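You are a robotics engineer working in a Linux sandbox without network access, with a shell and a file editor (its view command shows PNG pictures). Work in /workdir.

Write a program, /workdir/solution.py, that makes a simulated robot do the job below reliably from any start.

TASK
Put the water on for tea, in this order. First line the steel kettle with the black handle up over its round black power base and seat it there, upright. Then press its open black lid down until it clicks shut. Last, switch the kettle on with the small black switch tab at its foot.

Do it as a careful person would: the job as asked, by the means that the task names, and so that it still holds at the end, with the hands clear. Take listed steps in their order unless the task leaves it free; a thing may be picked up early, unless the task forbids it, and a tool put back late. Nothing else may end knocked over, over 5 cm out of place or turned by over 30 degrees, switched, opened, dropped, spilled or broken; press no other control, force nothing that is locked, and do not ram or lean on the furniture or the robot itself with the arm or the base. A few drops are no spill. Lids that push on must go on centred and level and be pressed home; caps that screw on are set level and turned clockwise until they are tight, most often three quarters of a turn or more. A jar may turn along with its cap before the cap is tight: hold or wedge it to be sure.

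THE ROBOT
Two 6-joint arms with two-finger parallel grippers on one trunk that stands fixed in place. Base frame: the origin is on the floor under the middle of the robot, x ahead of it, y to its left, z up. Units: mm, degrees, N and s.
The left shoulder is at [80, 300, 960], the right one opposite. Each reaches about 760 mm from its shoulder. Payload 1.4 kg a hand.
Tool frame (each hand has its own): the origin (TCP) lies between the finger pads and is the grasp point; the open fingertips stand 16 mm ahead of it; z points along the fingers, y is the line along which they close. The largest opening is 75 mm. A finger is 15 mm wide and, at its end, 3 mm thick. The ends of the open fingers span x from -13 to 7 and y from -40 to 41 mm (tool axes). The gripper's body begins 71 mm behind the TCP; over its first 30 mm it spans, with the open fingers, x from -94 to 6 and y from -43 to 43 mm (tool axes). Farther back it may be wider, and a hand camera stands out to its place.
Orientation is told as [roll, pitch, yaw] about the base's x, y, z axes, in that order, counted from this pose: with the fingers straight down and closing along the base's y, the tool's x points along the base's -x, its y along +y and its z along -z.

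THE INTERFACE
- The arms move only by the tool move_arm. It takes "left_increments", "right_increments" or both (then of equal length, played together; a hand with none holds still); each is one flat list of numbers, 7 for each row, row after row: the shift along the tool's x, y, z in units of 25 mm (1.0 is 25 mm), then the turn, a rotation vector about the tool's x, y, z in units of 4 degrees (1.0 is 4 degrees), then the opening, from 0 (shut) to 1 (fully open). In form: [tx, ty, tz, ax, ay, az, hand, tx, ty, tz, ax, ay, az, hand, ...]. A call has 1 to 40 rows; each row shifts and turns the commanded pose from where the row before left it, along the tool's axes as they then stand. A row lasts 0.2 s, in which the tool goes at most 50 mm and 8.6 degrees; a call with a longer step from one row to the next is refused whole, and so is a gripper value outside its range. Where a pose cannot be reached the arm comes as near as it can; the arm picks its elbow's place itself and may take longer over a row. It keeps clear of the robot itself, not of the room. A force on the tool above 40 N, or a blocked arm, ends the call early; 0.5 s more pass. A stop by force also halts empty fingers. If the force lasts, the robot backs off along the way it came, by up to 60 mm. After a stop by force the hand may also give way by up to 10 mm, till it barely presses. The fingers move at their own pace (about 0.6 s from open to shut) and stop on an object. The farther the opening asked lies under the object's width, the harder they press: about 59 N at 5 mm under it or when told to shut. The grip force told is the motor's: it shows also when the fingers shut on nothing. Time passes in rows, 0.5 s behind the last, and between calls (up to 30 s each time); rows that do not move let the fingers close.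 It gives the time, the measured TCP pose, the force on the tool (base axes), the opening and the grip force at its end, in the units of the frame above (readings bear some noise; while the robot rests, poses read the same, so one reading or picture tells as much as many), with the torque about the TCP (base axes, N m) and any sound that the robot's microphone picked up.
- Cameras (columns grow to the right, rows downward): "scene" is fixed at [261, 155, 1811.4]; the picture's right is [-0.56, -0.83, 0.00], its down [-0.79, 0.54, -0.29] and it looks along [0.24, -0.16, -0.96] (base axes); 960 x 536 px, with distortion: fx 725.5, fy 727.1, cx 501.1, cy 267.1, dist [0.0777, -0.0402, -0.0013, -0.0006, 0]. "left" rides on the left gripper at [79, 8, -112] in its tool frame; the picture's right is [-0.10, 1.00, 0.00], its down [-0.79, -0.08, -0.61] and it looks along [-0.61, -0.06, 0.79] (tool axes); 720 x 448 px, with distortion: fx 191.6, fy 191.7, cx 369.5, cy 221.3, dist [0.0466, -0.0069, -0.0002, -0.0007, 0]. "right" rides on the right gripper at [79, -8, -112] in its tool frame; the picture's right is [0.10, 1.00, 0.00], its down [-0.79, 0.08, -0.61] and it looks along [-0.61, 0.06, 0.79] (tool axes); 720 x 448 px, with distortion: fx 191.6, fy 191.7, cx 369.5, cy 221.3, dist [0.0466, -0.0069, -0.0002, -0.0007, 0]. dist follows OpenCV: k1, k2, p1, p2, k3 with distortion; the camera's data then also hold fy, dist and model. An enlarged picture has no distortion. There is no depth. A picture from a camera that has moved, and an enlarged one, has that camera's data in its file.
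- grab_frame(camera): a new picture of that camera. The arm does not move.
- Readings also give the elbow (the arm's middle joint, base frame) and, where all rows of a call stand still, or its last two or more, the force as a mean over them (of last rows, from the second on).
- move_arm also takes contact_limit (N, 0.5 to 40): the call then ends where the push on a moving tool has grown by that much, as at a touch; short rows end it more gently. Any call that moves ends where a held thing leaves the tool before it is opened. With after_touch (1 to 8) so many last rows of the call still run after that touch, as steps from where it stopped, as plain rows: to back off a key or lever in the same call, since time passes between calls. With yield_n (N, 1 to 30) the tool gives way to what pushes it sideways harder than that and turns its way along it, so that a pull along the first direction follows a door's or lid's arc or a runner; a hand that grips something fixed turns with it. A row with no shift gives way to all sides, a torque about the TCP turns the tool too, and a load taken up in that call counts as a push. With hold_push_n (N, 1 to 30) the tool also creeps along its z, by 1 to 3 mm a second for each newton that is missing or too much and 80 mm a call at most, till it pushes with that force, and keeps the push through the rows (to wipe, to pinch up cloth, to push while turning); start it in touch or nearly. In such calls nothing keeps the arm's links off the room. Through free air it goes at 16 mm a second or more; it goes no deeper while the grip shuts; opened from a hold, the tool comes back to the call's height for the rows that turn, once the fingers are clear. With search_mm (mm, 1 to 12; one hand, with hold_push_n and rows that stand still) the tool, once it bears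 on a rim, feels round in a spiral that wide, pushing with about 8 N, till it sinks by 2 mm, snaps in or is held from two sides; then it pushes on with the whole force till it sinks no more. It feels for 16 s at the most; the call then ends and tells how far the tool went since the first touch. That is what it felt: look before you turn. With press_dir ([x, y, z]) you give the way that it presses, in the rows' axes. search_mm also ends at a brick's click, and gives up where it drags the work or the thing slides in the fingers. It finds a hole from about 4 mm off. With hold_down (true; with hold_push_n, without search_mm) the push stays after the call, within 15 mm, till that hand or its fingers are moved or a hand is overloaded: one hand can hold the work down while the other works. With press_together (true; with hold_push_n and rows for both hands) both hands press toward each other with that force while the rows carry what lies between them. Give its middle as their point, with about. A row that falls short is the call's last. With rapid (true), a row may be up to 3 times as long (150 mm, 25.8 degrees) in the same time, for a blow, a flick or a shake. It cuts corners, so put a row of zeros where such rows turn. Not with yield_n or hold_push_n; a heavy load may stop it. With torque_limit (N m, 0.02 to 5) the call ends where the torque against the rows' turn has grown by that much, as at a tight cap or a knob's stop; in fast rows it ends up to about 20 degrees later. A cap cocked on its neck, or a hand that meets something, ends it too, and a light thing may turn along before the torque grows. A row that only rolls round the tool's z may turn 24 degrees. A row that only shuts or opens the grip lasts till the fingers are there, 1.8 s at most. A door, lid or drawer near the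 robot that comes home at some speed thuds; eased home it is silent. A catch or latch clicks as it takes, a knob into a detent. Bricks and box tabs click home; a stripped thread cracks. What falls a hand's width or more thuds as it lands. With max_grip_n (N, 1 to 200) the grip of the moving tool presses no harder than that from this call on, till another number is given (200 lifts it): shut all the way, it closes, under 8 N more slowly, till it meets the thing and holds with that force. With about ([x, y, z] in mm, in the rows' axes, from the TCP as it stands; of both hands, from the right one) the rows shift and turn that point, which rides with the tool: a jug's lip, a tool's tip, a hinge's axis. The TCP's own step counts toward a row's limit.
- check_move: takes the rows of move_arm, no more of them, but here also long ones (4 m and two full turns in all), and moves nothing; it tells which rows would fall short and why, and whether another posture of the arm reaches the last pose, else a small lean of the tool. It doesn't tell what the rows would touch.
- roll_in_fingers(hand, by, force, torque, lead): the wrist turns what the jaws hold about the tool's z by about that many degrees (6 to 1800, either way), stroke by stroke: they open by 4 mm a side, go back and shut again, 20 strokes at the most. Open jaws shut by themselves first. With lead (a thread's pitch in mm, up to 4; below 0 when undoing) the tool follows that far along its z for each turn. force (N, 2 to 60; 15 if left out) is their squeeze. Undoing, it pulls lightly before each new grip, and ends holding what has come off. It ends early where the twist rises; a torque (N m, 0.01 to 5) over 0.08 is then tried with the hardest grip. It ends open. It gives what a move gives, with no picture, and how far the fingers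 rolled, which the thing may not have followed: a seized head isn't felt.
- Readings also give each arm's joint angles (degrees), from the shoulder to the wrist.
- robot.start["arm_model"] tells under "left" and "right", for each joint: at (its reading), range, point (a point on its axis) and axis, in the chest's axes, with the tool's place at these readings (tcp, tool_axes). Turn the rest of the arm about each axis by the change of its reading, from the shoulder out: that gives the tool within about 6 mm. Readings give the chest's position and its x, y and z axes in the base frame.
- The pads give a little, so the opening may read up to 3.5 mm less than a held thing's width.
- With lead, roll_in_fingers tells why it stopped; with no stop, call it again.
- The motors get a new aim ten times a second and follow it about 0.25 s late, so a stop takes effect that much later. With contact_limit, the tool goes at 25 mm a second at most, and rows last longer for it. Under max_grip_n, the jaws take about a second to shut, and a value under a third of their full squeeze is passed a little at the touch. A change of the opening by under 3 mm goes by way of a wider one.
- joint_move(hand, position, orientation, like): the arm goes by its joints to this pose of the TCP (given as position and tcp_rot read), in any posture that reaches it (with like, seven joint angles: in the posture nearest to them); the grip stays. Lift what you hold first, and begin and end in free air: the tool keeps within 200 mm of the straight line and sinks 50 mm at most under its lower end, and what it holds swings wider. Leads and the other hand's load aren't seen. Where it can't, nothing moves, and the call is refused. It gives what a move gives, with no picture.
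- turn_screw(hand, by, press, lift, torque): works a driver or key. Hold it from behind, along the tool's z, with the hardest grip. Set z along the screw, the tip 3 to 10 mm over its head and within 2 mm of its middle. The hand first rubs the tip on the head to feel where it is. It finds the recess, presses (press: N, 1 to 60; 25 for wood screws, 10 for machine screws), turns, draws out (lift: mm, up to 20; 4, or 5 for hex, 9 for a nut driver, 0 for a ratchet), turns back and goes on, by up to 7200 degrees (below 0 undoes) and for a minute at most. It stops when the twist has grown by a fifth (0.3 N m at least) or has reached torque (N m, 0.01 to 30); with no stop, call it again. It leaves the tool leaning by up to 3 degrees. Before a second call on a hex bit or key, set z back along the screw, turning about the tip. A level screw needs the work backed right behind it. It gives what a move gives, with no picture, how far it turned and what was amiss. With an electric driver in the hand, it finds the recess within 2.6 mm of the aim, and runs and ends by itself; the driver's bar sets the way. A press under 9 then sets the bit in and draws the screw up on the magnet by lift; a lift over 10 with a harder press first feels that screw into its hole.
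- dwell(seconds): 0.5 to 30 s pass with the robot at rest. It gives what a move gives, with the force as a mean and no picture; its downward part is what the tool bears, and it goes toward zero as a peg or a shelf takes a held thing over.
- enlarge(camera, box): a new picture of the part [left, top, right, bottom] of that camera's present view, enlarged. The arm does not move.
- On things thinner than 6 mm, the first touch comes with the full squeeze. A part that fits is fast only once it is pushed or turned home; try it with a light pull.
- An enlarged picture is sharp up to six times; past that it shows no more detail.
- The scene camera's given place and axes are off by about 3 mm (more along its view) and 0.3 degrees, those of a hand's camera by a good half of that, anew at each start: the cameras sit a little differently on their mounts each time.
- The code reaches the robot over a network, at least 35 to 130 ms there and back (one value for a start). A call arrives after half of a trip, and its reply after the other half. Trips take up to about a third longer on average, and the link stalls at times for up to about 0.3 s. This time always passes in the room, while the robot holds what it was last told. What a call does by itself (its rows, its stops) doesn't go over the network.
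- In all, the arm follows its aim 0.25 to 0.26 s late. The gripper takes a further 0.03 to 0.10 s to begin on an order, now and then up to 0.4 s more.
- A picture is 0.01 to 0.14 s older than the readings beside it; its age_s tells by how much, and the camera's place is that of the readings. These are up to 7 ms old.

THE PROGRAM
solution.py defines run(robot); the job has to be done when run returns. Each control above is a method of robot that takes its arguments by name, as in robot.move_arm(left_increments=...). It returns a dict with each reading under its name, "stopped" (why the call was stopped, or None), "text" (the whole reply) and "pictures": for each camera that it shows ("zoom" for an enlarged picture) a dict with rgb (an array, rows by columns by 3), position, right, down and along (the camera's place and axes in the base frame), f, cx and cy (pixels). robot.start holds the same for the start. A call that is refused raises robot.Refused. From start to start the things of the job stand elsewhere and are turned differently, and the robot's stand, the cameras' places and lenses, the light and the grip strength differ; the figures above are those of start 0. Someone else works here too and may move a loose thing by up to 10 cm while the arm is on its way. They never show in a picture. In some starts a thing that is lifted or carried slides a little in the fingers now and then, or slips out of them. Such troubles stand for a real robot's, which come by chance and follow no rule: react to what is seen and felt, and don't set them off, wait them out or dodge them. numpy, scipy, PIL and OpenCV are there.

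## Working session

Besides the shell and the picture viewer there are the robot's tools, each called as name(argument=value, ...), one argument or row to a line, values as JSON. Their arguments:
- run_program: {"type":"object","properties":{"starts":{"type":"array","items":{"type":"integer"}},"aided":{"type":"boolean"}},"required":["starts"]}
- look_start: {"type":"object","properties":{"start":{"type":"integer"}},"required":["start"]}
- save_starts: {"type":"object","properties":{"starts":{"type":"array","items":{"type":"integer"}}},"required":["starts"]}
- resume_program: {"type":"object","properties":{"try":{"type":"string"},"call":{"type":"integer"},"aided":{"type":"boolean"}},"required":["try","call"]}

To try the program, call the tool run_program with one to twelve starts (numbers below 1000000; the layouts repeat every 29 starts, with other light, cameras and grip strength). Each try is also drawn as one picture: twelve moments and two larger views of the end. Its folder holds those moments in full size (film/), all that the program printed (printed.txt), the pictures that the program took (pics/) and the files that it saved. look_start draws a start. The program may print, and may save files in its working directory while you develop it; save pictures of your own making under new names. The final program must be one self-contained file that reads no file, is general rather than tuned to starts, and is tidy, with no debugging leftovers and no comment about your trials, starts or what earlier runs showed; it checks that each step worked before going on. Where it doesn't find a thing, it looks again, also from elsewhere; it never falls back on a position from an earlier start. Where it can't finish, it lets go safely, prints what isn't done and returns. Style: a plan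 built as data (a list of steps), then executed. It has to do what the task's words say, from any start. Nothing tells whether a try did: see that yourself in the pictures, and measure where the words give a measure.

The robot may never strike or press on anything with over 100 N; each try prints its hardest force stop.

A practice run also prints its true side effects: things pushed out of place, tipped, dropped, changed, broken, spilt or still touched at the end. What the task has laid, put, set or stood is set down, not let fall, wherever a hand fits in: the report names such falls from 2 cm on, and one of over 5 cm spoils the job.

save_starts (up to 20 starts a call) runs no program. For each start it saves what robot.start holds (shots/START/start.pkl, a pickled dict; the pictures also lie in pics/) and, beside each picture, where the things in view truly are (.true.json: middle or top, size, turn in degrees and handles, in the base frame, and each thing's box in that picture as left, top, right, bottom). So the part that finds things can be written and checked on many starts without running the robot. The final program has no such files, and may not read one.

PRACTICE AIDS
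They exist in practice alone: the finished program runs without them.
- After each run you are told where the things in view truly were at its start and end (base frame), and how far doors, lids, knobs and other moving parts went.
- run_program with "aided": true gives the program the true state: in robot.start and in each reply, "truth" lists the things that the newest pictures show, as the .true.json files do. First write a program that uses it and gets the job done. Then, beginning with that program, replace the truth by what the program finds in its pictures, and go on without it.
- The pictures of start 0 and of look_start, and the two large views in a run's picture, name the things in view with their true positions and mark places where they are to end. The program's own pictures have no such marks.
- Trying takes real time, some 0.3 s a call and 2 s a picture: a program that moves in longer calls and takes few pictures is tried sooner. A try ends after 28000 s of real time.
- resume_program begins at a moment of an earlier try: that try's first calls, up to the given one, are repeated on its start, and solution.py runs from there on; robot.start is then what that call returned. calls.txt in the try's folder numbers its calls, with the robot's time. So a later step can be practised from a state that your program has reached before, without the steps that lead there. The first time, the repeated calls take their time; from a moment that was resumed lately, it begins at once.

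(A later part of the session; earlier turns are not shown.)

```bash
cd /workdir; sed -n 800,1150p dev/prog.py; cat dev/debug.py; cat dev/mk.sh
```

```text
    @staticmethod
    def choose(options, leeway, ample=12):
        """The first option that leaves the joints ample room, or else the roomiest."""
        rooms = []
        for option in options:
            rooms.append(leeway(option))
            if rooms[-1] >= ample:
                return option
        if max(rooms) < 0:
            raise Trouble('the kettle is out of reach')
        return options[int(np.argmax(rooms))]

    def close_in(self, target, tolerance, speed):
        """Brings the hand to a pose in the kettle's frame, by sight."""
        self.close_by = True
        for _ in range(5):
            self.arm.go_exactly(self.near @ target, speed)
            self.look_close()
            if (apart(self.arm.pose, self.near @ target) < [tolerance, tolerance]).all():
                return
        if (apart(self.arm.pose, self.near @ target) > [2 * tolerance, 2 * tolerance]).any():
            raise Trouble('the hand does not get to its place')

    def press(self, target, forces):
        """Pushes the fingertips down at a pose in the kettle's frame, ever harder till it clicks or holds."""
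        clicks = self.arm.clicks
        with suppress(Stopped):
            for force in forces:
                self.arm.load = (force * Z, FINGERTIP)
                self.arm.go(self.near @ target, GENTLE if force == 0 else SLOW, touching=True)
                if self.arm.clicks > clicks:
                    break
        self.arm.load = Arm.UNLOADED
        self.arm.go(self.near @ shift(35 * Z) @ target, SLOW)

    def back_off(self):
        if self.close_by:
            self.arm.go(self.arm.pose @ shift(-STAND_OFF * Z), FAST)
        self.close_by = False

    # -- seating the kettle

    def over_base(self, height):
        """The kettle at a height over its base, turned so that handle and tab are easy to reach."""
        yaw = heading(self.base[:3, 3] - self.arm.linkage.points[0]) + HANDLE_FROM_ARM
        return self.base @ upright(height * Z, yaw - heading(self.base[:3, 0]))

    def grasp_leeway(self, grasp, start, end):
        """The room that the joints have while they take the kettle from one pose to another."""
        load, start, end = self.weight(grasp), start @ grasp, end @ grasp
        return min(*(self.arm.leeway(pose @ shift(-STAND_OFF * Z)) + 4 for pose in (start, end)),
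                   *(self.arm.leeway(pose, load) for pose in [start] + path(start, end, 130, 40)))

    def make_handy(self):
        """Where no firm grasp reaches all the way to the base, first turns the kettle on the spot."""
        seat = self.over_base(SEAT_HEIGHT)
        angle = self.choose(TURNS, lambda option: max(
            self.grasp_leeway(grasp, self.kettle @ turn(option * Z), seat) for grasp in CARRYING_GRASPS), 5)
        if angle:
            self.approach(TURNING_GRASPS, self.kettle @ turn(angle * Z))
            self.take_handle()
            self.lift_kettle()
            self.put_down(self.picked_from @ turn(angle * Z))
            self.survey()

    def approach(self, grasps, goal):
        """Picks a grasp that reaches the goal, and comes down behind the handle if that has stayed put."""
        planned_for = self.kettle
        self.grasp = self.choose(grasps, lambda option: self.grasp_leeway(option, planned_for, goal))
        joints = self.swing_over(self.kettle @ self.grasp @ shift(-STAND_OFF * Z), 100)
        self.survey()
        if (apart(planned_for, self.kettle) > [12, 6]).any():
            raise Trouble('the kettle has been moved')
        self.arm.sweep(joints)

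    def approach_handle(self):
        self.approach(CARRYING_GRASPS, self.over_base(SEAT_HEIGHT))

    def take_handle(self):
        self.arm.set_opening(GRASP_OPENING)
        self.near = self.kettle
        self.look_close(35)
        for distance, tolerance, speed in ((55, 5, FAST), (20, 3.5, SLOW), (0, 2.2, GENTLE)):
            self.close_in(self.grasp @ shift(-distance * Z), tolerance, speed)
        self.arm.set_opening(0.)
        if not 1.6 * HANDLE_RADIUS < self.arm.gap < 3 * HANDLE_RADIUS:
            raise Trouble('the fingers have not got the handle')
        self.look_close()
        self.grip, self.picked_from = inverse(self.near) @ self.arm.pose, self.kettle

    @staticmethod
    def weight(grip, share=1.):
        return -share * KETTLE_WEIGHT * Z, apply(inverse(grip), KETTLE_MIDDLE)

    def bear(self, share):
        self.arm.load = self.weight(self.grip, share)

    def shift_kettle(self, goal, touching=False):
        """One short move of the held kettle, with its pose kept up by the arm's readings."""
        before, hand = self.arm.pose, self.kettle @ self.grip
        try:
            self.arm.go(moved(before, difference(hand, goal @ self.grip)), touching=touching)
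        finally:
            self.kettle = moved(hand, difference(before, self.arm.pose)) @ inverse(self.grip)
        if self.arm.gap < HANDLE_RADIUS:
            raise Trouble('the kettle has slipped out of the fingers')

    def watch(self):
        """Finds the held kettle in the fingers and in the room; gives both cameras' views."""
        self.near = self.arm.pose @ inverse(self.grip)
        hand_view = self.look_close()
        grip = inverse(self.near) @ self.arm.pose
        self.kettle, self.grip = self.kettle @ self.grip @ inverse(grip), grip
        return hand_view, self.look_over()

    def lift_kettle(self):
        for share in (.4, .8):
            self.bear(share)
            self.shift_kettle(self.picked_from, touching=True)
        self.bear(1.)
        self.shift_kettle(shift(22 * Z) @ self.picked_from, touching=True)

    def carry_kettle(self):
        """Carries the kettle over and brings it down in stages, as long as it is seen to be lined up."""
        tries_when_low = misses = 0
        for _ in range(60):
            views = self.watch()
            if (apart(self.grip, self.grasp) > [18, 13]).any():
                raise Trouble('the kettle has slid in the fingers')
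            if self.lid_fell_early():
                raise Trouble('the lid has fallen shut')
            sees_base = self.sees_base(*views)
            gap, seat = self.gap_to_base(), inverse(self.over_base(SEAT_HEIGHT)) @ self.kettle
            misses = misses + 1 if gap < 25 and not sees_base else 0
            if misses > 4:
                raise Trouble('the base is not under the kettle')
            low = seat[2, 3] < 14
            tries_when_low += low
            if sees_base and low and gap < 2 + .4 * tries_when_low and tilt(seat) < 2.5:
                return
            if gap < 8 and misses < 2:
                self.shift_kettle(self.over_base(SEAT_HEIGHT + 9 if sees_base else CARRY_HEIGHT))
                continue
            clear = gap < 16 or apply(self.kettle, lowest_edge(self.kettle))[2] > self.counter + BASE_HEIGHT + 5
            step = path(self.kettle, self.over_base(CARRY_HEIGHT), 36, 12)[0] if clear else self.kettle
            if gap > 36 or not clear:
                step = upright([*step[:2, 3], self.counter + CARRY_HEIGHT], heading(step[:3, 0]))
            self.shift_kettle(step)
        raise Trouble('the kettle does not get over its base')

    def lower_kettle(self):
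        self.set_down(self.over_base(SEAT_HEIGHT))

    def set_down(self, place):
        """Lowers the kettle onto a place, hands its weight over, and opens the fingers."""
        for pose in path(self.kettle, shift(-3 * Z) @ place, 8, 4):
            self.shift_kettle(pose, touching=pose[2, 3] < place[2, 3] + 5)
        bias = self.arm.bias
        for share in (.7, .35, 0.):
            self.bear(share)
            self.arm.bias = share * bias
            self.shift_kettle(shift(-2 * Z) @ place, touching=True)
        self.release()

    def put_down(self, place):
        """Takes the kettle to a place on the counter and leaves it standing there.

        One that has swung far in the fingers goes as it hangs, lands on its lowest edge, and is
        stood up about that edge.
        """
        for _ in range(20):
            with suppress(Trouble):
                self.watch()
            self.bear(1.)
            firm = self.arm.gap < 2.7 * HANDLE_RADIUS and self.arm.leeway(place @ self.grip, self.arm.load) > 0
            standing_grip = self.grip if firm else self.grasp
            hanging = place @ standing_grip @ inverse(self.grip)
            edge = lowest_edge(hanging)
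            now, landing = apply(self.kettle, edge), apply(place, edge)
            if np.linalg.norm(landing[:2] - now[:2]) < 10 and apart(self.kettle, hanging)[1] < 5:
                break
            lowest = apply(self.kettle, lowest_edge(self.kettle))[2]
            near_base = np.linalg.norm(now[:2] - self.base[:2, 3]) < BASE_RADIUS + (90 if firm else 20)
            clear = self.counter + BASE_HEIGHT * near_base + 14
            step = path(shift(now - self.kettle[:3, 3]) @ self.kettle,
                        shift([*landing[:2], clear] - hanging[:3, 3]) @ hanging, 36, 12)[0] @ shift(-edge)
            self.shift_kettle(step if lowest > clear - 10 else shift((clear - lowest) * Z) @ self.kettle)
        if not firm:
            self.shift_kettle(shift(landing - now) @ self.kettle, touching=True)
            self.kettle, self.grip = self.kettle @ self.grip @ inverse(standing_grip), standing_grip
            self.bear(.7)
        self.set_down(place)
        self.leave_handle()

    def release(self):
        self.arm.relax()
        self.arm.set_opening(GRASP_OPENING)
        self.near, self.grip = self.arm.pose @ inverse(self.grip), None

    def leave_handle(self):
        self.look_close()
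        for distance, speed in ((35, SLOW), (STAND_OFF, FAST)):
            self.arm.go(self.near @ self.grasp @ shift(-distance * Z), speed)
        self.close_by = False

    def is_seated(self):
        """A kettle that stands level and near the middle of the base is down in its recess."""
        if self.near is None or self.gap_to_base() > 25:
            return False
        views = self.look_close(20), self.look_over()
        if tilt(self.kettle) > 1.6 or abs(self.kettle[2, 3] - self.counter - SEAT_HEIGHT) > 9:
            return False
        self.kettle = upright([*self.kettle[:2, 3], self.counter + SEAT_HEIGHT], heading(self.kettle[:3, 0]))
        return self.sees_base(*views) and self.gap_to_base() < 7.5

    # -- lid and switch

    def lid_fell_early(self):
        """A jolt can make the lid fall shut before its turn; a click tells of that, or a picture."""
        if self.arm.clicks:
            self.arm.clicks, self.lid = 0, 0.
        return self.lid == 0 and len(self.lid_lifts) > 0

    def keep_lid_open(self):
        while self.lid_fell_early():
            self.lift_lid(self.lid_lifts.pop(0))
            self.survey()

    def lift_lid(self, angle):
        """Takes the lid up by its knob. Close to that, the camera sees too little of the kettle to tell its turn."""
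        self.near = self.kettle
        fingers = self.choose(KNOB_FINGERS, lambda option: min(
            self.arm.leeway(self.near @ pose) for pose in (*way_to_knob(option), knob_pinch(option, LID_OPEN))), 8)
        overview, close, pinch = way_to_knob(fingers)
        self.arm.set_opening(KNOB_OPENING)
        self.swing(self.near @ overview, 40)
        self.look_close(35)
        self.arm.go_exactly(self.near @ close, FAST)
        self.close_by = True
        self.look_close(turn_doubt=.3)
        self.arm.go_exactly(self.near @ pinch, SLOW)
        self.arm.set_opening(0., squeeze=7)
        for lid in np.linspace(0, angle, 7)[1:]:
            self.arm.go(self.near @ knob_pinch(fingers, lid), SLOW, touching=True)
        self.lid = LID_OPEN
        self.arm.set_opening(KNOB_OPENING)
        self.back_off()

    def shut_lid(self):
        knob = apply(lid_frame(0.), KNOB)
        arc = [apply(lid_frame(LID_OPEN), KNOB) + 40 * X] + [apply(lid_frame(a), KNOB) - 6 * X + 6 * Z for a in (55, 35, 18)]
        fingers = self.choose(LID_FINGERS, lambda option: min(
            self.arm.leeway(self.near @ fingertip(place, option)) for place in (arc[0], knob - 20 * X)))
        self.arm.set_opening(0.)
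        self.swing(self.near @ fingertip(arc[0] + 40 * X + 15 * Z, fingers), 25)
        self.look_close(30)
        self.close_in(fingertip(arc[0], fingers), 4, SLOW)
        clicks = self.arm.clicks
        for place in arc[1:]:
            self.arm.go(self.near @ fingertip(place, fingers), SLOW)
        self.press(fingertip(knob - 8 * X - 4 * Z, fingers), (0, 3) if self.arm.clicks > clicks else (0, 3, 6, 9))
        self.arm.go(self.near @ fingertip(arc[0] + 20 * Z, fingers), FAST)
        self.close_by = False

    def lid_is_shut(self):
        self.look_close(30)
        return self.lid == 0

    def press_tab(self):
        fingers = self.choose(TAB_FINGERS, lambda option: self.arm.leeway(self.near @ TAB @ fingertip(-12 * Z, option)))
        self.swing(self.near @ TAB @ fingertip([55, 0, 95], fingers), 30)
        self.look_close(35)
        self.close_in(TAB @ fingertip([10, 0, 35], fingers), 5, FAST)
        self.close_in(TAB @ fingertip([3, 0, 12], fingers), 3, SLOW)
        self.press(TAB @ fingertip([3, 0, -11], fingers), (0, 2, 4, 7))

    def lamp_is_lit(self):
        """The tab has a blue lamp that shines while the kettle heats."""
        view = self.look_close()
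        patch = view.pixels(apply(self.near @ TAB, lattice([12, 12, 0], 1) - [5, 0, 6]))
        red, _, blue = view.sample(view.rgb, patch[None])[0].T
        return np.sum((blue > red + 25) & (blue > 1.6 * red)) > 12

    def clear_away(self):
        self.back_off()
        self.arm.drive(self.arm.joints + [0, -15, 0, 0, 0, 0])

    # -- after trouble

    def let_go(self):
        """Sets down what the hand still holds, and takes the hand away from the kettle."""
        if self.grip is not None and self.arm.gap > HANDLE_RADIUS:
            with suppress(Trouble):
                self.put_down(self.picked_from)
        if self.grip is not None:
            self.release()
        self.arm.relax()
        if self.arm.gap > HANDLE_RADIUS:
            self.arm.set_opening(GRASP_OPENING)
        self.back_off()

    def recover(self):
        self.let_go()
        self.survey()
        self.near = self.kettle


# ---------------------------------------------------------------------------- the plan

Step = namedtuple('Step', 'aim moves check attempts')

PLAN = [
    Step('seat the kettle on its base',
         [Job.make_room, Job.survey, Job.make_handy, Job.keep_lid_open, Job.approach_handle, Job.take_handle,
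          Job.lift_kettle, Job.carry_kettle, Job.lower_kettle, Job.leave_handle],
         Job.is_seated, 10),
    Step('press the lid shut', [Job.shut_lid], Job.lid_is_shut, 3),
    Step('switch the kettle on', [Job.press_tab], Job.lamp_is_lit, 3),
]


def carry_out(job, step):
    for _ in range(step.attempts):
        try:
            for move in step.moves:
                move(job)
        except Trouble as trouble:
            print(f'While trying to {step.aim}: {trouble}.')
            with suppress(Trouble):
                job.recover()
        if job.grip is not None:
            return False
        with suppress(Trouble):
            if step.check(job):
                return True
            job.back_off()
    return False


def run(robot):
    job = Job(robot)
    for number, step in enumerate(PLAN):
        if not carry_out(job, step):
            print('Not done: ' + '; '.join(left.aim for left in PLAN[number:]) + '.')
            return
    job.clear_away()
    print('The kettle is on its base, shut and switched on.')


# ======== development hooks
import pickle, sys, time, copy
sys.path.insert(0,'/workdir/dev')
import lib as _lib
np.set_printoptions(precision=1,suppress=True,linewidth=200)
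_LOG=open('log.txt','w'); _S=dict(r=None,T={},views=[],calls=0)
def _log(*a): print(f"[{_S['r']['time_s']:.0f}s]" if _S['r'] else '',*a,file=_LOG,flush=True)
_read=Arm.read
def _r(self,reply):
    _S['r']=reply
    if reply.get('truth'): _S['T'].update(_lib.truth(reply['truth']))
    e=_lib.extra(reply)
    if e and reply is not self.robot.start and any('heard' in l or 'stop' in l for l in e): _log('  reply',e)
    return _read(self,reply)
Arm.read=_r
_fk=Job.find_kettle
def _f(j,*a):
    lid=j.lid; f=_fk(j,*a); _S.setdefault('fits',[]).append(f"K{f.count}/{f.share:.2f}"+('' if lid==j.lid else f' LID={j.lid:.0f}')); return f
Job.find_kettle=_f
_search=View.search
def _s(self,outline,*a):
    f=_search(self,outline,*a)
    if outline is base_outline: _S.setdefault('fits',[]).append(f"B{f.count}/{f.share:.2f}")
    return f
View.search=_s
_fit=View.fit
def _ft(self,outline,*a):
    f=_fit(self,outline,*a)
    if outline is base_outline and len(a)==4: _S.setdefault('fits',[]).append(f"b{f.count}/{f.share:.2f}")
    return f
View.fit=_ft
_init=View.__init__
def _i(self,p):
    self.pic=p; _init(self,p)
View.__init__=_i
def _state(j):
    s=' '.join(_S.pop('fits',[])); T=_S['T']
    if 'kettle' in T and j.kettle is not None:
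        K=_lib.kettle_pose6(T); b=np.array(T['kettle base']['centre'])
        s+=f" | true h {K[2,3]-760:.0f} tilt {tilt(K):.1f} off {K[:2,3]-b[:2]} lid {T['kettle lid']['now']:.0f}"
    if j.kettle is not None and j.base is not None:
        s+=f" | est h {j.kettle[2,3]-j.base[2,3]:.0f} tilt {tilt(j.kettle):.1f}/{tilt(j.base):.1f} off {j.kettle[:2,3]-j.base[:2,3]}"
    if j.near is not None:
        H=inverse(j.near)@j.arm.pose; s+=f" | hand {H[:3,3]}"
        if j.grip is not None: s+=f" slid {difference(j.grasp,j.grip)[3:]} gap {j.arm.gap} F {_S['r'][j.arm.hand+'_gripper_force']} bias {j.arm.bias}"
    return s
def _wrap(name):
    if not hasattr(Job,name): return None
    f=getattr(Job,name)
    def w(j,*a,**k):
        try: r=f(j,*a,**k)
        except Trouble as t: _log(name,'TROUBLE',t,_state(j)); raise
        caller=sys._getframe(1).f_code.co_name
        if (name,caller) in (('watch','carry_kettle'),('sees_base','is_seated')): return r
        _log({'sees_base':'watch'}.get(name,name),r if isinstance(r,(bool,np.bool_)) else '',_state(j), *(('grasp',[i for i,g in enumerate(TURNING_GRASPS) if g is j.grasp],'q',j.arm.joints.round()) if name=='approach' else ())); return r
    setattr(Job,name,w); return w
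_W={n:_wrap(n) for n in ('survey','approach','close_in','take_handle','lift_kettle','watch','sees_base','carry_kettle','put_down','set_down','leave_handle','is_seated','shut_lid','lid_is_shut','press','press_tab','lamp_is_lit','let_go','lift_lid')}
PLAN=[Step(s.aim,[_W.get(m.__name__,m) for m in s.moves],_W.get(s.check.__name__,s.check),s.attempts) for s in PLAN]

class _Proxy:
    def __init__(s,r): s._r=r
    def __getattr__(s,n):
        a=getattr(s._r,n)
        if n not in ('grab_frame','enlarge'): return a
        def f(**k):
            r=a(**k)
            if 'heard' in r['text']: _log('  picture reply',r['text'])
            if r.get('truth'): _S['T'].update(_lib.truth(r['truth']))
            return r
        return f
_run=run
def run(robot):
    t=time.time(); c=time.process_time()
    try: _run(_Proxy(robot))
    finally:
        _log('real',round(time.time()-t),'cpu',round(time.process_time()-c))
        for r in _LK: r['pic']=dict(r['pic'],rgb=cv2.imencode('.jpg',np.asarray(r['pic']['rgb'],np.uint8),[1,98])[1]); r['free']=cv2.imencode('.png',r['free'])[1]
        pickle.dump(_LK,open('looks.pkl','wb'))
_JL=open('joints.txt','w')
def _jw(name):
    f=getattr(Arm,name)
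    def w(a,command,x):
        if name=='send_line' and sys._getframe(1).f_code.co_name=='send_joints': _log('REFUSED',a.joints,a.load[0])
        before=a.joints.copy(); aim=a.linkage.solve(command,a.joints)[0]
        try: f(a,command,x)
        finally: print(name[5],_S['r']['time_s'],round(a.load[0][2],1),*np.r_[before,aim,a.joints,a.sag(a.joints,a.load),a.bias].round(3),file=_JL,flush=True)
    setattr(Arm,name,w)
_jw('send_line'); _jw('send_joints')

_LK=[]
def _vw(name):
    f=getattr(Job,name)
    def w(j,*a):
        v=f(j,*a)
        _LK.append(dict(kind=name,by=sys._getframe(1).f_code.co_name,t=_S['r']['time_s'],pic=v.pic,free=v.free.copy(),T=dict(_S['T']),pose=j.arm.pose,gap=j.arm.gap,
            state={k:x for k,x in vars(j).items() if k not in ('robot','arm','idle_arm')}))
        return v
    setattr(Job,name,w)
_vw('hand_view'); _vw('scene_view')
cd /workdir; if [ "$1" = clean ]; then cp dev/prog.py solution.py; else cat dev/prog.py dev/debug.py > solution.py; fi; python3 -c "import ast;ast.parse(open('solution.py').read())"
```

```bash
cd /workdir; sh dev/mk.sh; ls runs | tail -5; cat dev/exp2.py; cat dev/sm.py
```

```text
045_start45
045_start46
045_start47
045_start48
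045_start8

# experiment: shut the lid on the counter first, reopen it, stop
def _pre(j):
    keep=LID_FINGERS[:]
    LID_FINGERS[:]=[pointing(t,d,-90.) for d in (30,20) for t in (165,135,115)]
    j.near=j.kettle; j.shut_lid(); LID_FINGERS[:]=keep
    j.survey()
_go=Arm.go
def _g(a,*x,**k):
    _go(a,*x,**k)
    if sys._getframe(1).f_code.co_name=='lift_lid':
        j=sys._getframe(1).f_locals['j' if 0 else 'self']; j.hand_view()
        _log('  arc gap',a.gap,'F',_S['r']['left_gripper_force'],'miss',difference(x[0],a.pose),_state(j))
Arm.go=_g

PLAN=[Step('test',[Job.make_room,Job.survey,_pre,Job.keep_lid_open],lambda j:j.lid>0,1)]
import sys,glob,re,numpy as np
# sm.py run : one line for each start
for f in sorted(glob.glob(f'/workdir/runs/{sys.argv[1]}*/log.txt')):
    L=open(f).read().split('\n'); K=[(int(a),float(b)) for l in L for a,b in re.findall(r'K(\d+)/(\S+)',l)]
    W=[l for l in L if ' watch ' in l]; H=[float(m.group(1)) for l in W for m in [re.search(r'true h (\S+)',l) or re.search(r'est h (\S+)',l)] if m]
    seat=[re.sub(r' +',' ',re.sub(r'.*is_seated (\w+).*?\| (true h \S+ tilt \S+ off \[.*?\])?.*(est h .*?\]).*',r'\1 \2 \3',l)) for l in L if 'is_seated' in l]
    g=[re.search(r'grasp (\S+)',l).group(1) for l in L if 'grasp [' in l]
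    sl=[np.array(m.group(1).split(),float) for l in W for m in [re.search(r'slid \[(.*?)\]',l)] if m]
    print(f.split('/')[-2],'grasp',*g,'watches',len(W),'maxh',max(H or [0]),'slid',np.abs(sl).max() if sl else '-','minK',min(k for k,_ in K),min(s for _,s in K),'clicks',sum('click' in l for l in L),'stops',sum('stopped' in l and 'reply' in l for l in L),'refused',sum('REFUSED' in l for l in L),'trouble',sum('TROUBLE' in l for l in L),'|',' ; '.join(seat),L[-2])
```

run_program(
  starts=[58,59,60,61,62,63,64,65,66,67,68,69],
  aided=true,
)

```text
start 58: the program ran to its end; ended at 107 s after 105 calls; force stops 0; side effects: none; picture: runs/046_start58/film.png
truly, at the start (base frame, mm): kettle middle [522.0, -43.0, 858.0], turned -135.0 degrees; kettle base top [627.0, 175.0, 777.0], turned -145.0 degrees; kettle lid middle [507.0, -58.0, 1016.0], turned to 81.8 degrees (shut 0.0, open 82.0); kettle switch middle [436.0, 9.0, 782.0], turned to 0.0 degrees (shut 0.0, open 14.0); kettle base middle [627.0, 175.0, 771.0], turned -55.0 degrees; gym card middle [639.0, -173.0, 761.0], turned -130.0 degrees; library card middle [692.0, -226.0, 761.0], turned -135.0 degrees; old drive middle [764.0, -283.0, 765.0], turned -50.0 degrees; card shredder power button middle [787.0, -146.0, 930.0], slid to -0.0 (shut 0.0, open 2.0)
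truly, at the end (base frame, mm): kettle middle [603.0, 160.0, 874.0], turned -146.0 degrees; kettle lid middle [627.0, 175.0, 975.0], turned to -0.0 degrees (shut 0.0, open 82.0); kettle switch middle [531.0, 227.0, 789.0], turned to 14.0 degrees (shut 0.0, open 14.0); kettle base middle [627.0, 175.0, 771.0], turned -55.0 degrees; gym card middle [639.0, -173.0, 761.0], turned -130.0 degrees; library card middle [692.0, -226.0, 761.0], turned -135.0 degrees
truly, parts that move: kettle lid turns from 0 (shut) to 82 (open) degrees: 81.8 at the start, -0 to 82 on the way, -0 at the end; kettle switch turns from 0 (shut) to 14 (open) degrees: 0 at the start, 0 to 14 on the way, 14 at the end; card shredder power button slides from 0 (shut) to 2 (open) mm: -0 at the start, -0 to -0 on the way, -0 at the end; drive dock erase button slides from 0 (shut) to 2 (open) mm: -0 at the start, -0 to -0 on the way, -0 at the end
The kettle is on its base, shut and switched on.

start 59: the program ran to its end; ended at 101 s after 108 calls; force stops 0; side effects: none; picture: runs/046_start59/film.png
truly, at the start (base frame, mm): kettle middle [494.0, -86.0, 858.0], turned -135.0 degrees; kettle base top [718.0, 118.0, 777.0], turned 172.0 degrees; kettle lid middle [479.0, -102.0, 1016.0], turned to 81.8 degrees (shut 0.0, open 82.0); kettle switch middle [409.0, -35.0, 782.0], turned to 0.0 degrees (shut 0.0, open 14.0); gym card middle [612.0, -216.0, 761.0], turned -130.0 degrees; library card middle [665.0, -269.0, 761.0], turned -135.0 degrees; kettle base middle [718.0, 118.0, 771.0], turned -98.0 degrees; old drive middle [799.0, -389.0, 765.0], turned -50.0 degrees; card shredder power button middle [822.0, -252.0, 930.0], slid to -0.0 (shut 0.0,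 open 2.0)
truly, at the end (base frame, mm): kettle middle [691.0, 101.0, 874.0], turned -149.0 degrees; kettle lid middle [715.0, 114.0, 975.0], turned to -0.0 degrees (shut 0.0, open 82.0); kettle switch middle [622.0, 171.0, 789.0], turned to 14.0 degrees (shut 0.0, open 14.0); kettle base middle [718.0, 118.0, 771.0], turned -98.0 degrees; gym card middle [612.0, -216.0, 761.0], turned -130.0 degrees; library card middle [665.0, -269.0, 761.0], turned -135.0 degrees
truly, parts that move: kettle lid turns from 0 (shut) to 82 (open) degrees: 81.8 at the start, -0 to 81.9 on the way, -0 at the end; kettle switch turns from 0 (shut) to 14 (open) degrees: 0 at the start, 0 to 14 on the way, 14 at the end; card shredder power button slides from 0 (shut) to 2 (open) mm: -0 at the start, -0 to -0 on the way, -0 at the end
The kettle is on its base, shut and switched on.

start 60: the program ran to its end; ended at 112 s after 112 calls; force stops 0; side effects: none; picture: runs/046_start60/film.png
truly, at the start (base frame, mm): kettle middle [516.0, -70.0, 858.0], turned -176.0 degrees; kettle base top [709.0, 127.0, 777.0], turned -25.0 degrees; kettle lid middle [494.0, -72.0, 1016.0], turned to 81.8 degrees (shut 0.0, open 82.0); kettle switch middle [485.0, 25.0, 782.0], turned to 0.0 degrees (shut 0.0, open 14.0); gym card middle [676.0, -208.0, 761.0], turned -130.0 degrees; library card middle [729.0, -261.0, 761.0], turned -135.0 degrees; kettle base middle [709.0, 127.0, 771.0], turned 65.0 degrees; old drive middle [799.0, -389.0, 765.0], turned -50.0 degrees; card shredder power button middle [822.0, -252.0, 930.0], slid to -0.0 (shut 0.0, open 2.0)
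truly, at the end (base frame, mm): kettle middle [683.0, 111.0, 874.0], turned -149.0 degrees; kettle lid middle [707.0, 125.0, 975.0], turned to -0.0 degrees (shut 0.0, open 82.0); kettle switch middle [613.0, 180.0, 789.0], turned to 14.0 degrees (shut 0.0, open 14.0); kettle base middle [709.0, 127.0, 771.0], turned 65.0 degrees; gym card middle [676.0, -208.0, 761.0], turned -130.0 degrees; library card middle [729.0, -261.0, 761.0], turned -135.0 degrees
truly, parts that move: kettle lid turns from 0 (shut) to 82 (open) degrees: 81.8 at the start, -0 to 81.9 on the way, -0 at the end; kettle switch turns from 0 (shut) to 14 (open) degrees: 0 at the start, 0 to 14 on the way, 14 at the end; card shredder power button slides from 0 (shut) to 2 (open) mm: -0 at the start, -0 to -0 on the way, -0 at the end
The kettle is on its base, shut and switched on.

start 61: the program ran to its end; ended at 108 s after 115 calls; force stops 0; side effects: none; picture: runs/046_start61/film.png
truly, at the start (base frame, mm): kettle middle [550.0, 77.0, 858.0], turned -149.0 degrees; kettle base top [733.0, 267.0, 777.0], turned -125.0 degrees; kettle lid middle [532.0, 66.0, 1016.0], turned to 81.8 degrees (shut 0.0, open 82.0); kettle switch middle [480.0, 148.0, 782.0], turned to 0.0 degrees (shut 0.0, open 14.0); gym card middle [665.0, -127.0, 761.0], turned -130.0 degrees; kettle base middle [733.0, 267.0, 771.0], turned -35.0 degrees; library card middle [718.0, -180.0, 761.0], turned -135.0 degrees; old drive middle [799.0, -247.0, 765.0], turned -50.0 degrees
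truly, at the end (base frame, mm): kettle middle [711.0, 245.0, 874.0], turned -137.0 degrees; kettle lid middle [732.0, 264.0, 975.0], turned to -0.0 degrees (shut 0.0, open 82.0); kettle switch middle [629.0, 299.0, 789.0], turned to 14.0 degrees (shut 0.0, open 14.0); kettle base middle [733.0, 267.0, 771.0], turned -35.0 degrees
truly, parts that move: kettle lid turns from 0 (shut) to 82 (open) degrees: 81.8 at the start, -0 to 81.9 on the way, -0 at the end; kettle switch turns from 0 (shut) to 14 (open) degrees: 0 at the start, 0 to 14 on the way, 14 at the end; card shredder power button slides from 0 (shut) to 2 (open) mm: -0 at the start, -0 to -0 on the way, -0 at the end
The kettle is on its base, shut and switched on.

start 62: the program ran to its end; ended at 402 s after 465 calls; force stops 0; side effects: none; picture: runs/046_start62/film.png
truly, at the start (base frame, mm): kettle middle [486.0, -35.0, 858.0], turned -167.0 degrees; kettle base top [706.0, 142.0, 777.0], turned 51.0 degrees; kettle lid middle [465.0, -41.0, 1016.0], turned to 81.8 degrees (shut 0.0, open 82.0); kettle switch middle [440.0, 53.0, 782.0], turned to 0.0 degrees (shut 0.0, open 14.0); gym card middle [651.0, -162.0, 761.0], turned -130.0 degrees; library card middle [704.0, -215.0, 761.0], turned -135.0 degrees; kettle base middle [706.0, 142.0, 771.0], turned 141.0 degrees; card shredder middle [799.0, -120.0, 860.0], turned -45.0 degrees
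truly, at the end (base frame, mm): kettle middle [674.0, 123.0, 874.0], turned -146.0 degrees; kettle lid middle [656.0, 110.0, 1032.0], turned to 81.8 degrees (shut 0.0, open 82.0); kettle switch middle [600.0, 190.0, 798.0], turned to 0.0 degrees (shut 0.0, open 14.0); kettle base middle [705.0, 142.0, 771.0], turned 141.0 degrees; card shredder middle [799.0, -120.0, 860.0], turned -45.0 degrees; gym card middle [651.0, -162.0, 761.0], turned -130.0 degrees; card shredder power button middle [787.0, -217.0, 930.0], slid to -0.0 (shut 0.0, open 2.0); library card middle [704.0, -215.0, 761.0], turned -135.0 degrees; card shredder cord middle [893.0, -35.0, 813.0]; card shredder plug middle [946.0, 27.0, 890.0], turned -45.0 degrees; old drive middle [764.0, -354.0, 765.0], turned -50.0 degrees
truly, parts that move: kettle lid turns from 0 (shut) to 82 (open) degrees: 81.8 at the start, 81.8 to 81.9 on the way, 81.8 at the end; kettle switch turns from 0 (shut) to 14 (open) degrees: 0 at the start, 0 to 0 on the way, 0 at the end; card shredder power button slides from 0 (shut) to 2 (open) mm: -0 at the start, -0 to -0 on the way, -0 at the end
Not done: seat the kettle on its base; press the lid shut; switch the kettle on.

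start 63: the program ran to its end; ended at 106 s after 110 calls; force stops 0; side effects: none; picture: runs/046_start63/film.png
truly, at the start (base frame, mm): kettle middle [587.0, 16.0, 858.0], turned -138.0 degrees; kettle base top [720.0, 215.0, 777.0], turned -139.0 degrees; kettle lid middle [571.0, 1.0, 1016.0], turned to 81.8 degrees (shut 0.0, open 82.0); kettle switch middle [504.0, 72.0, 782.0], turned to 0.0 degrees (shut 0.0, open 14.0); kettle base middle [720.0, 215.0, 771.0], turned -49.0 degrees; gym card middle [701.0, -112.0, 761.0], turned -130.0 degrees; library card middle [754.0, -165.0, 761.0], turned -135.0 degrees
truly, at the end (base frame, mm): kettle middle [698.0, 198.0, 874.0], turned -141.0 degrees; kettle lid middle [720.0, 215.0, 975.0], turned to -0.0 degrees (shut 0.0, open 82.0); kettle switch middle [620.0, 257.0, 789.0], turned to 14.0 degrees (shut 0.0, open 14.0); kettle base middle [720.0, 215.0, 771.0], turned -49.0 degrees
truly, parts that move: kettle lid turns from 0 (shut) to 82 (open) degrees: 81.8 at the start, -0 to 82 on the way, -0 at the end; kettle switch turns from 0 (shut) to 14 (open) degrees: 0 at the start, 0 to 14 on the way, 14 at the end; card shredder power button slides from 0 (shut) to 2 (open) mm: -0 at the start, -0 to -0 on the way, -0 at the end
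The kettle is on its base, shut and switched on.

start 64: the program ran to its end; ended at 113 s after 115 calls; force stops 0; side effects: none; picture: runs/046_start64/film.png
truly, at the start (base frame, mm): kettle middle [509.0, -57.0, 858.0], turned -135.0 degrees; kettle base top [727.0, 113.0, 777.0], turned -133.0 degrees; kettle lid middle [494.0, -73.0, 1016.0], turned to 81.8 degrees (shut 0.0, open 82.0); kettle switch middle [424.0, -6.0, 782.0], turned to 0.0 degrees (shut 0.0, open 14.0); gym card middle [626.0, -187.0, 761.0], turned -130.0 degrees; library card middle [680.0, -240.0, 761.0], turned -135.0 degrees; old drive middle [764.0, -354.0, 765.0], turned -50.0 degrees; kettle base middle [727.0, 113.0, 771.0], turned -43.0 degrees; card shredder power button middle [787.0, -217.0, 930.0], slid to -0.0 (shut 0.0, open 2.0); card shredder middle [799.0, -120.0, 860.0], turned -45.0 degrees
truly, at the end (base frame, mm): kettle middle [698.0, 96.0, 874.0], turned -149.0 degrees; kettle lid middle [722.0, 110.0, 975.0], turned to -0.0 degrees (shut 0.0, open 82.0); kettle switch middle [629.0, 166.0, 789.0], turned to 14.0 degrees (shut 0.0, open 14.0); kettle base middle [727.0, 113.0, 771.0], turned -43.0 degrees; gym card middle [626.0, -187.0, 761.0], turned -130.0 degrees; library card middle [680.0, -240.0, 761.0], turned -135.0 degrees; card shredder middle [799.0, -120.0, 860.0], turned -45.0 degrees; old drive middle [764.0, -354.0, 765.0], turned -50.0 degrees
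truly, parts that move: kettle lid turns from 0 (shut) to 82 (open) degrees: 81.8 at the start, -0 to 81.9 on the way, -0 at the end; kettle switch turns from 0 (shut) to 14 (open) degrees: 0 at the start, 0 to 14 on the way, 14 at the end; card shredder power button slides from 0 (shut) to 2 (open) mm: -0 at the start, -0 to -0 on the way, -0 at the end
The kettle is on its base, shut and switched on.

start 65: the program ran to its end; ended at 108 s after 103 calls; force stops 0; side effects: none; picture: runs/046_start65/film.png
truly, at the start (base frame, mm): kettle middle [512.0, -93.0, 858.0], turned 141.0 degrees; kettle base top [704.0, 52.0, 777.0], turned 111.0 degrees; kettle lid middle [495.0, -79.0, 1016.0], turned to 81.8 degrees (shut 0.0, open 82.0); kettle switch middle [554.0, -2.0, 782.0], turned to 0.0 degrees (shut 0.0, open 14.0); gym card middle [622.0, -226.0, 761.0], turned -130.0 degrees; library card middle [675.0, -279.0, 761.0], turned -135.0 degrees; kettle base middle [704.0, 52.0, 771.0], turned -159.0 degrees; old drive middle [799.0, -389.0, 765.0], turned -50.0 degrees; card shredder power button middle [822.0, -252.0, 930.0], slid to -0.0 (shut 0.0, open 2.0)
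truly, at the end (base frame, mm): kettle middle [675.0, 39.0, 874.0], turned -155.0 degrees; kettle lid middle [700.0, 50.0, 975.0], turned to -0.0 degrees (shut 0.0, open 82.0); kettle switch middle [613.0, 115.0, 789.0], turned to 14.0 degrees (shut 0.0, open 14.0); kettle base middle [704.0, 52.0, 771.0], turned -159.0 degrees; gym card middle [622.0, -226.0, 761.0], turned -130.0 degrees; library card middle [675.0, -279.0, 761.0], turned -135.0 degrees
truly, parts that move: kettle lid turns from 0 (shut) to 82 (open) degrees: 81.8 at the start, -0 to 81.9 on the way, -0 at the end; kettle switch turns from 0 (shut) to 14 (open) degrees: 0 at the start, 0 to 14 on the way, 14 at the end; card shredder power button slides from 0 (shut) to 2 (open) mm: -0 at the start, -0 to -0 on the way, -0 at the end
The kettle is on its base, shut and switched on.

start 66: the program ran to its end; ended at 104 s after 110 calls; force stops 0; side effects: none; picture: runs/046_start66/film.png
truly, at the start (base frame, mm): kettle middle [555.0, -76.0, 858.0], turned -135.0 degrees; kettle base top [723.0, 160.0, 777.0], turned 48.0 degrees; kettle lid middle [540.0, -92.0, 1016.0], turned to 81.8 degrees (shut 0.0, open 82.0); kettle switch middle [469.0, -25.0, 782.0], turned to 0.0 degrees (shut 0.0, open 14.0); gym card middle [672.0, -206.0, 761.0], turned -130.0 degrees; library card middle [725.0, -259.0, 761.0], turned -135.0 degrees; kettle base middle [723.0, 160.0, 771.0], turned 138.0 degrees; old drive middle [799.0, -318.0, 765.0], turned -50.0 degrees; card shredder power button middle [822.0, -182.0, 930.0], slid to -0.0 (shut 0.0, open 2.0)
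truly, at the end (base frame, mm): kettle middle [696.0, 142.0, 874.0], turned -145.0 degrees; kettle lid middle [719.0, 157.0, 975.0], turned to -0.0 degrees (shut 0.0, open 82.0); kettle switch middle [622.0, 207.0, 789.0], turned to 14.0 degrees (shut 0.0, open 14.0); kettle base middle [723.0, 160.0, 771.0], turned 138.0 degrees; gym card middle [672.0, -206.0, 761.0], turned -130.0 degrees; library card middle [725.0, -259.0, 761.0], turned -135.0 degrees; card shredder middle [834.0, -85.0, 860.0], turned -45.0 degrees
truly, parts that move: kettle lid turns from 0 (shut) to 82 (open) degrees: 81.8 at the start, -0 to 81.9 on the way, -0 at the end; kettle switch turns from 0 (shut) to 14 (open) degrees: 0 at the start, 0 to 14 on the way, 14 at the end; card shredder power button slides from 0 (shut) to 2 (open) mm: -0 at the start, -0 to -0 on the way, -0 at the end; drive dock erase button slides from 0 (shut) to 2 (open) mm: -0 at the start, -0 to -0 on the way, -0 at the end
The kettle is on its base, shut and switched on.

start 67: the program ran to its end; ended at 103 s after 107 calls; force stops 0; side effects: none; picture: runs/046_start67/film.png
truly, at the start (base frame, mm): kettle middle [538.0, 5.0, 858.0], turned -131.0 degrees; kettle base top [680.0, 243.0, 777.0], turned 129.0 degrees; kettle lid middle [524.0, -12.0, 1016.0], turned to 81.8 degrees (shut 0.0, open 82.0); kettle switch middle [449.0, 50.0, 782.0], turned to 0.0 degrees (shut 0.0, open 14.0); kettle base middle [680.0, 243.0, 771.0], turned -141.0 degrees; gym card middle [675.0, -138.0, 761.0], turned -130.0 degrees; library card middle [728.0, -191.0, 761.0], turned -135.0 degrees; old drive middle [799.0, -247.0, 765.0], turned -50.0 degrees
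truly, at the end (base frame, mm): kettle middle [654.0, 221.0, 874.0], turned -140.0 degrees; kettle lid middle [676.0, 239.0, 975.0], turned to -0.0 degrees (shut 0.0, open 82.0); kettle switch middle [574.0, 279.0, 789.0], turned to 14.0 degrees (shut 0.0, open 14.0); kettle base middle [680.0, 243.0, 771.0], turned -141.0 degrees
truly, parts that move: kettle lid turns from 0 (shut) to 82 (open) degrees: 81.8 at the start, -0 to 81.9 on the way, -0 at the end; kettle switch turns from 0 (shut) to 14 (open) degrees: 0 at the start, 0 to 14 on the way, 14 at the end; card shredder power button slides from 0 (shut) to 2 (open) mm: -0 at the start, -0 to -0 on the way, -0 at the end
The kettle is on its base, shut and switched on.

start 68: the program ran to its end; ended at 1134 s after 458 calls; force stops 0; side effects: kettle tipped; spilled 219 ml or g; kettle was dropped, not set down; something was spilt; picture: runs/046_start68/film.png
truly, at the start (base frame, mm): kettle middle [541.0, -17.0, 858.0], turned 178.0 degrees; kettle base top [747.0, 161.0, 777.0], turned 68.0 degrees; kettle lid middle [519.0, -16.0, 1016.0], turned to 81.8 degrees (shut 0.0, open 82.0); kettle switch middle [520.0, 81.0, 782.0], turned to 0.0 degrees (shut 0.0, open 14.0); gym card middle [682.0, -132.0, 761.0], turned -130.0 degrees; library card middle [735.0, -185.0, 761.0], turned -135.0 degrees; kettle base middle [747.0, 161.0, 771.0], turned 158.0 degrees
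truly, at the end (base frame, mm): kettle middle [775.0, 156.0, 870.0], turned 56.0 degrees; kettle lid middle [850.0, 87.0, 845.0], turned to 0.7 degrees (shut 0.0, open 82.0); kettle switch middle [750.0, 268.0, 819.0], turned to -0.0 degrees (shut 0.0, open 14.0)
truly, parts that move: kettle lid turns from 0 (shut) to 82 (open) degrees: 81.8 at the start, -0 to 82 on the way, 0.7 at the end; kettle switch turns from 0 (shut) to 14 (open) degrees: 0 at the start, 0 to 0 on the way, -0 at the end; card shredder power button slides from 0 (shut) to 2 (open) mm: -0 at the start, -0 to -0 on the way, -0 at the end
While trying to seat the kettle on its base: the kettle has slid in the fingers.
While trying to seat the kettle on its base: the base was not found.
While trying to seat the kettle on its base: the base was not found.
While trying to seat the kettle on its base: the kettle was not found.
While trying to seat the kettle on its base: the base was not found.
While trying to seat the kettle on its base: the kettle was not found.
While trying to seat the kettle on its base: the base was not found.
While trying to seat the kettle on its base: the base was not found.
Not done: seat the kettle on its base; press the lid shut; switch the kettle on.

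start 69: the program ran to its end; ended at 100 s after 107 calls; force stops 0; side effects: none; picture: runs/046_start69/film.png
truly, at the start (base frame, mm): kettle middle [493.0, -84.0, 858.0], turned -135.0 degrees; kettle base top [629.0, 137.0, 777.0], turned -86.0 degrees; kettle lid middle [478.0, -100.0, 1016.0], turned to 81.8 degrees (shut 0.0, open 82.0); kettle switch middle [407.0, -33.0, 782.0], turned to 0.0 degrees (shut 0.0, open 14.0); gym card middle [610.0, -214.0, 761.0], turned -130.0 degrees; library card middle [663.0, -267.0, 761.0], turned -135.0 degrees; kettle base middle [629.0, 137.0, 771.0], turned 4.0 degrees; old drive middle [728.0, -318.0, 765.0], turned -50.0 degrees; card shredder power button middle [752.0, -182.0, 930.0], slid to -0.0 (shut 0.0, open 2.0); card shredder middle [764.0, -85.0, 860.0], turned -45.0 degrees; backup drive middle [799.0, -389.0, 765.0], turned -45.0 degrees; drive dock erase button middle [822.0, -260.0, 785.0], slid to -0.0 (shut 0.0, open 2.0)
truly, at the end (base frame, mm): kettle middle [600.0, 119.0, 874.0], turned -150.0 degrees; kettle lid middle [624.0, 133.0, 975.0], turned to -0.0 degrees (shut 0.0, open 82.0); kettle switch middle [531.0, 189.0, 789.0], turned to 14.0 degrees (shut 0.0, open 14.0); kettle base middle [629.0, 137.0, 771.0], turned 4.0 degrees; gym card middle [610.0, -214.0, 761.0], turned -130.0 degrees; library card middle [663.0, -267.0, 761.0], turned -135.0 degrees; old drive middle [728.0, -318.0, 765.0], turned -50.0 degrees; card shredder middle [764.0, -85.0, 860.0], turned -45.0 degrees
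truly, parts that move: kettle lid turns from 0 (shut) to 82 (open) degrees: 81.8 at the start, -0 to 81.9 on the way, -0 at the end; kettle switch turns from 0 (shut) to 14 (open) degrees: 0 at the start, 0 to 14 on the way, 14 at the end; card shredder power button slides from 0 (shut) to 2 (open) mm: -0 at the start, -0 to -0 on the way, -0 at the end; drive dock erase button slides from 0 (shut) to 2 (open) mm: -0 at the start, -0 to -0 on the way, -0 at the end
The kettle is on its base, shut and switched on.
```

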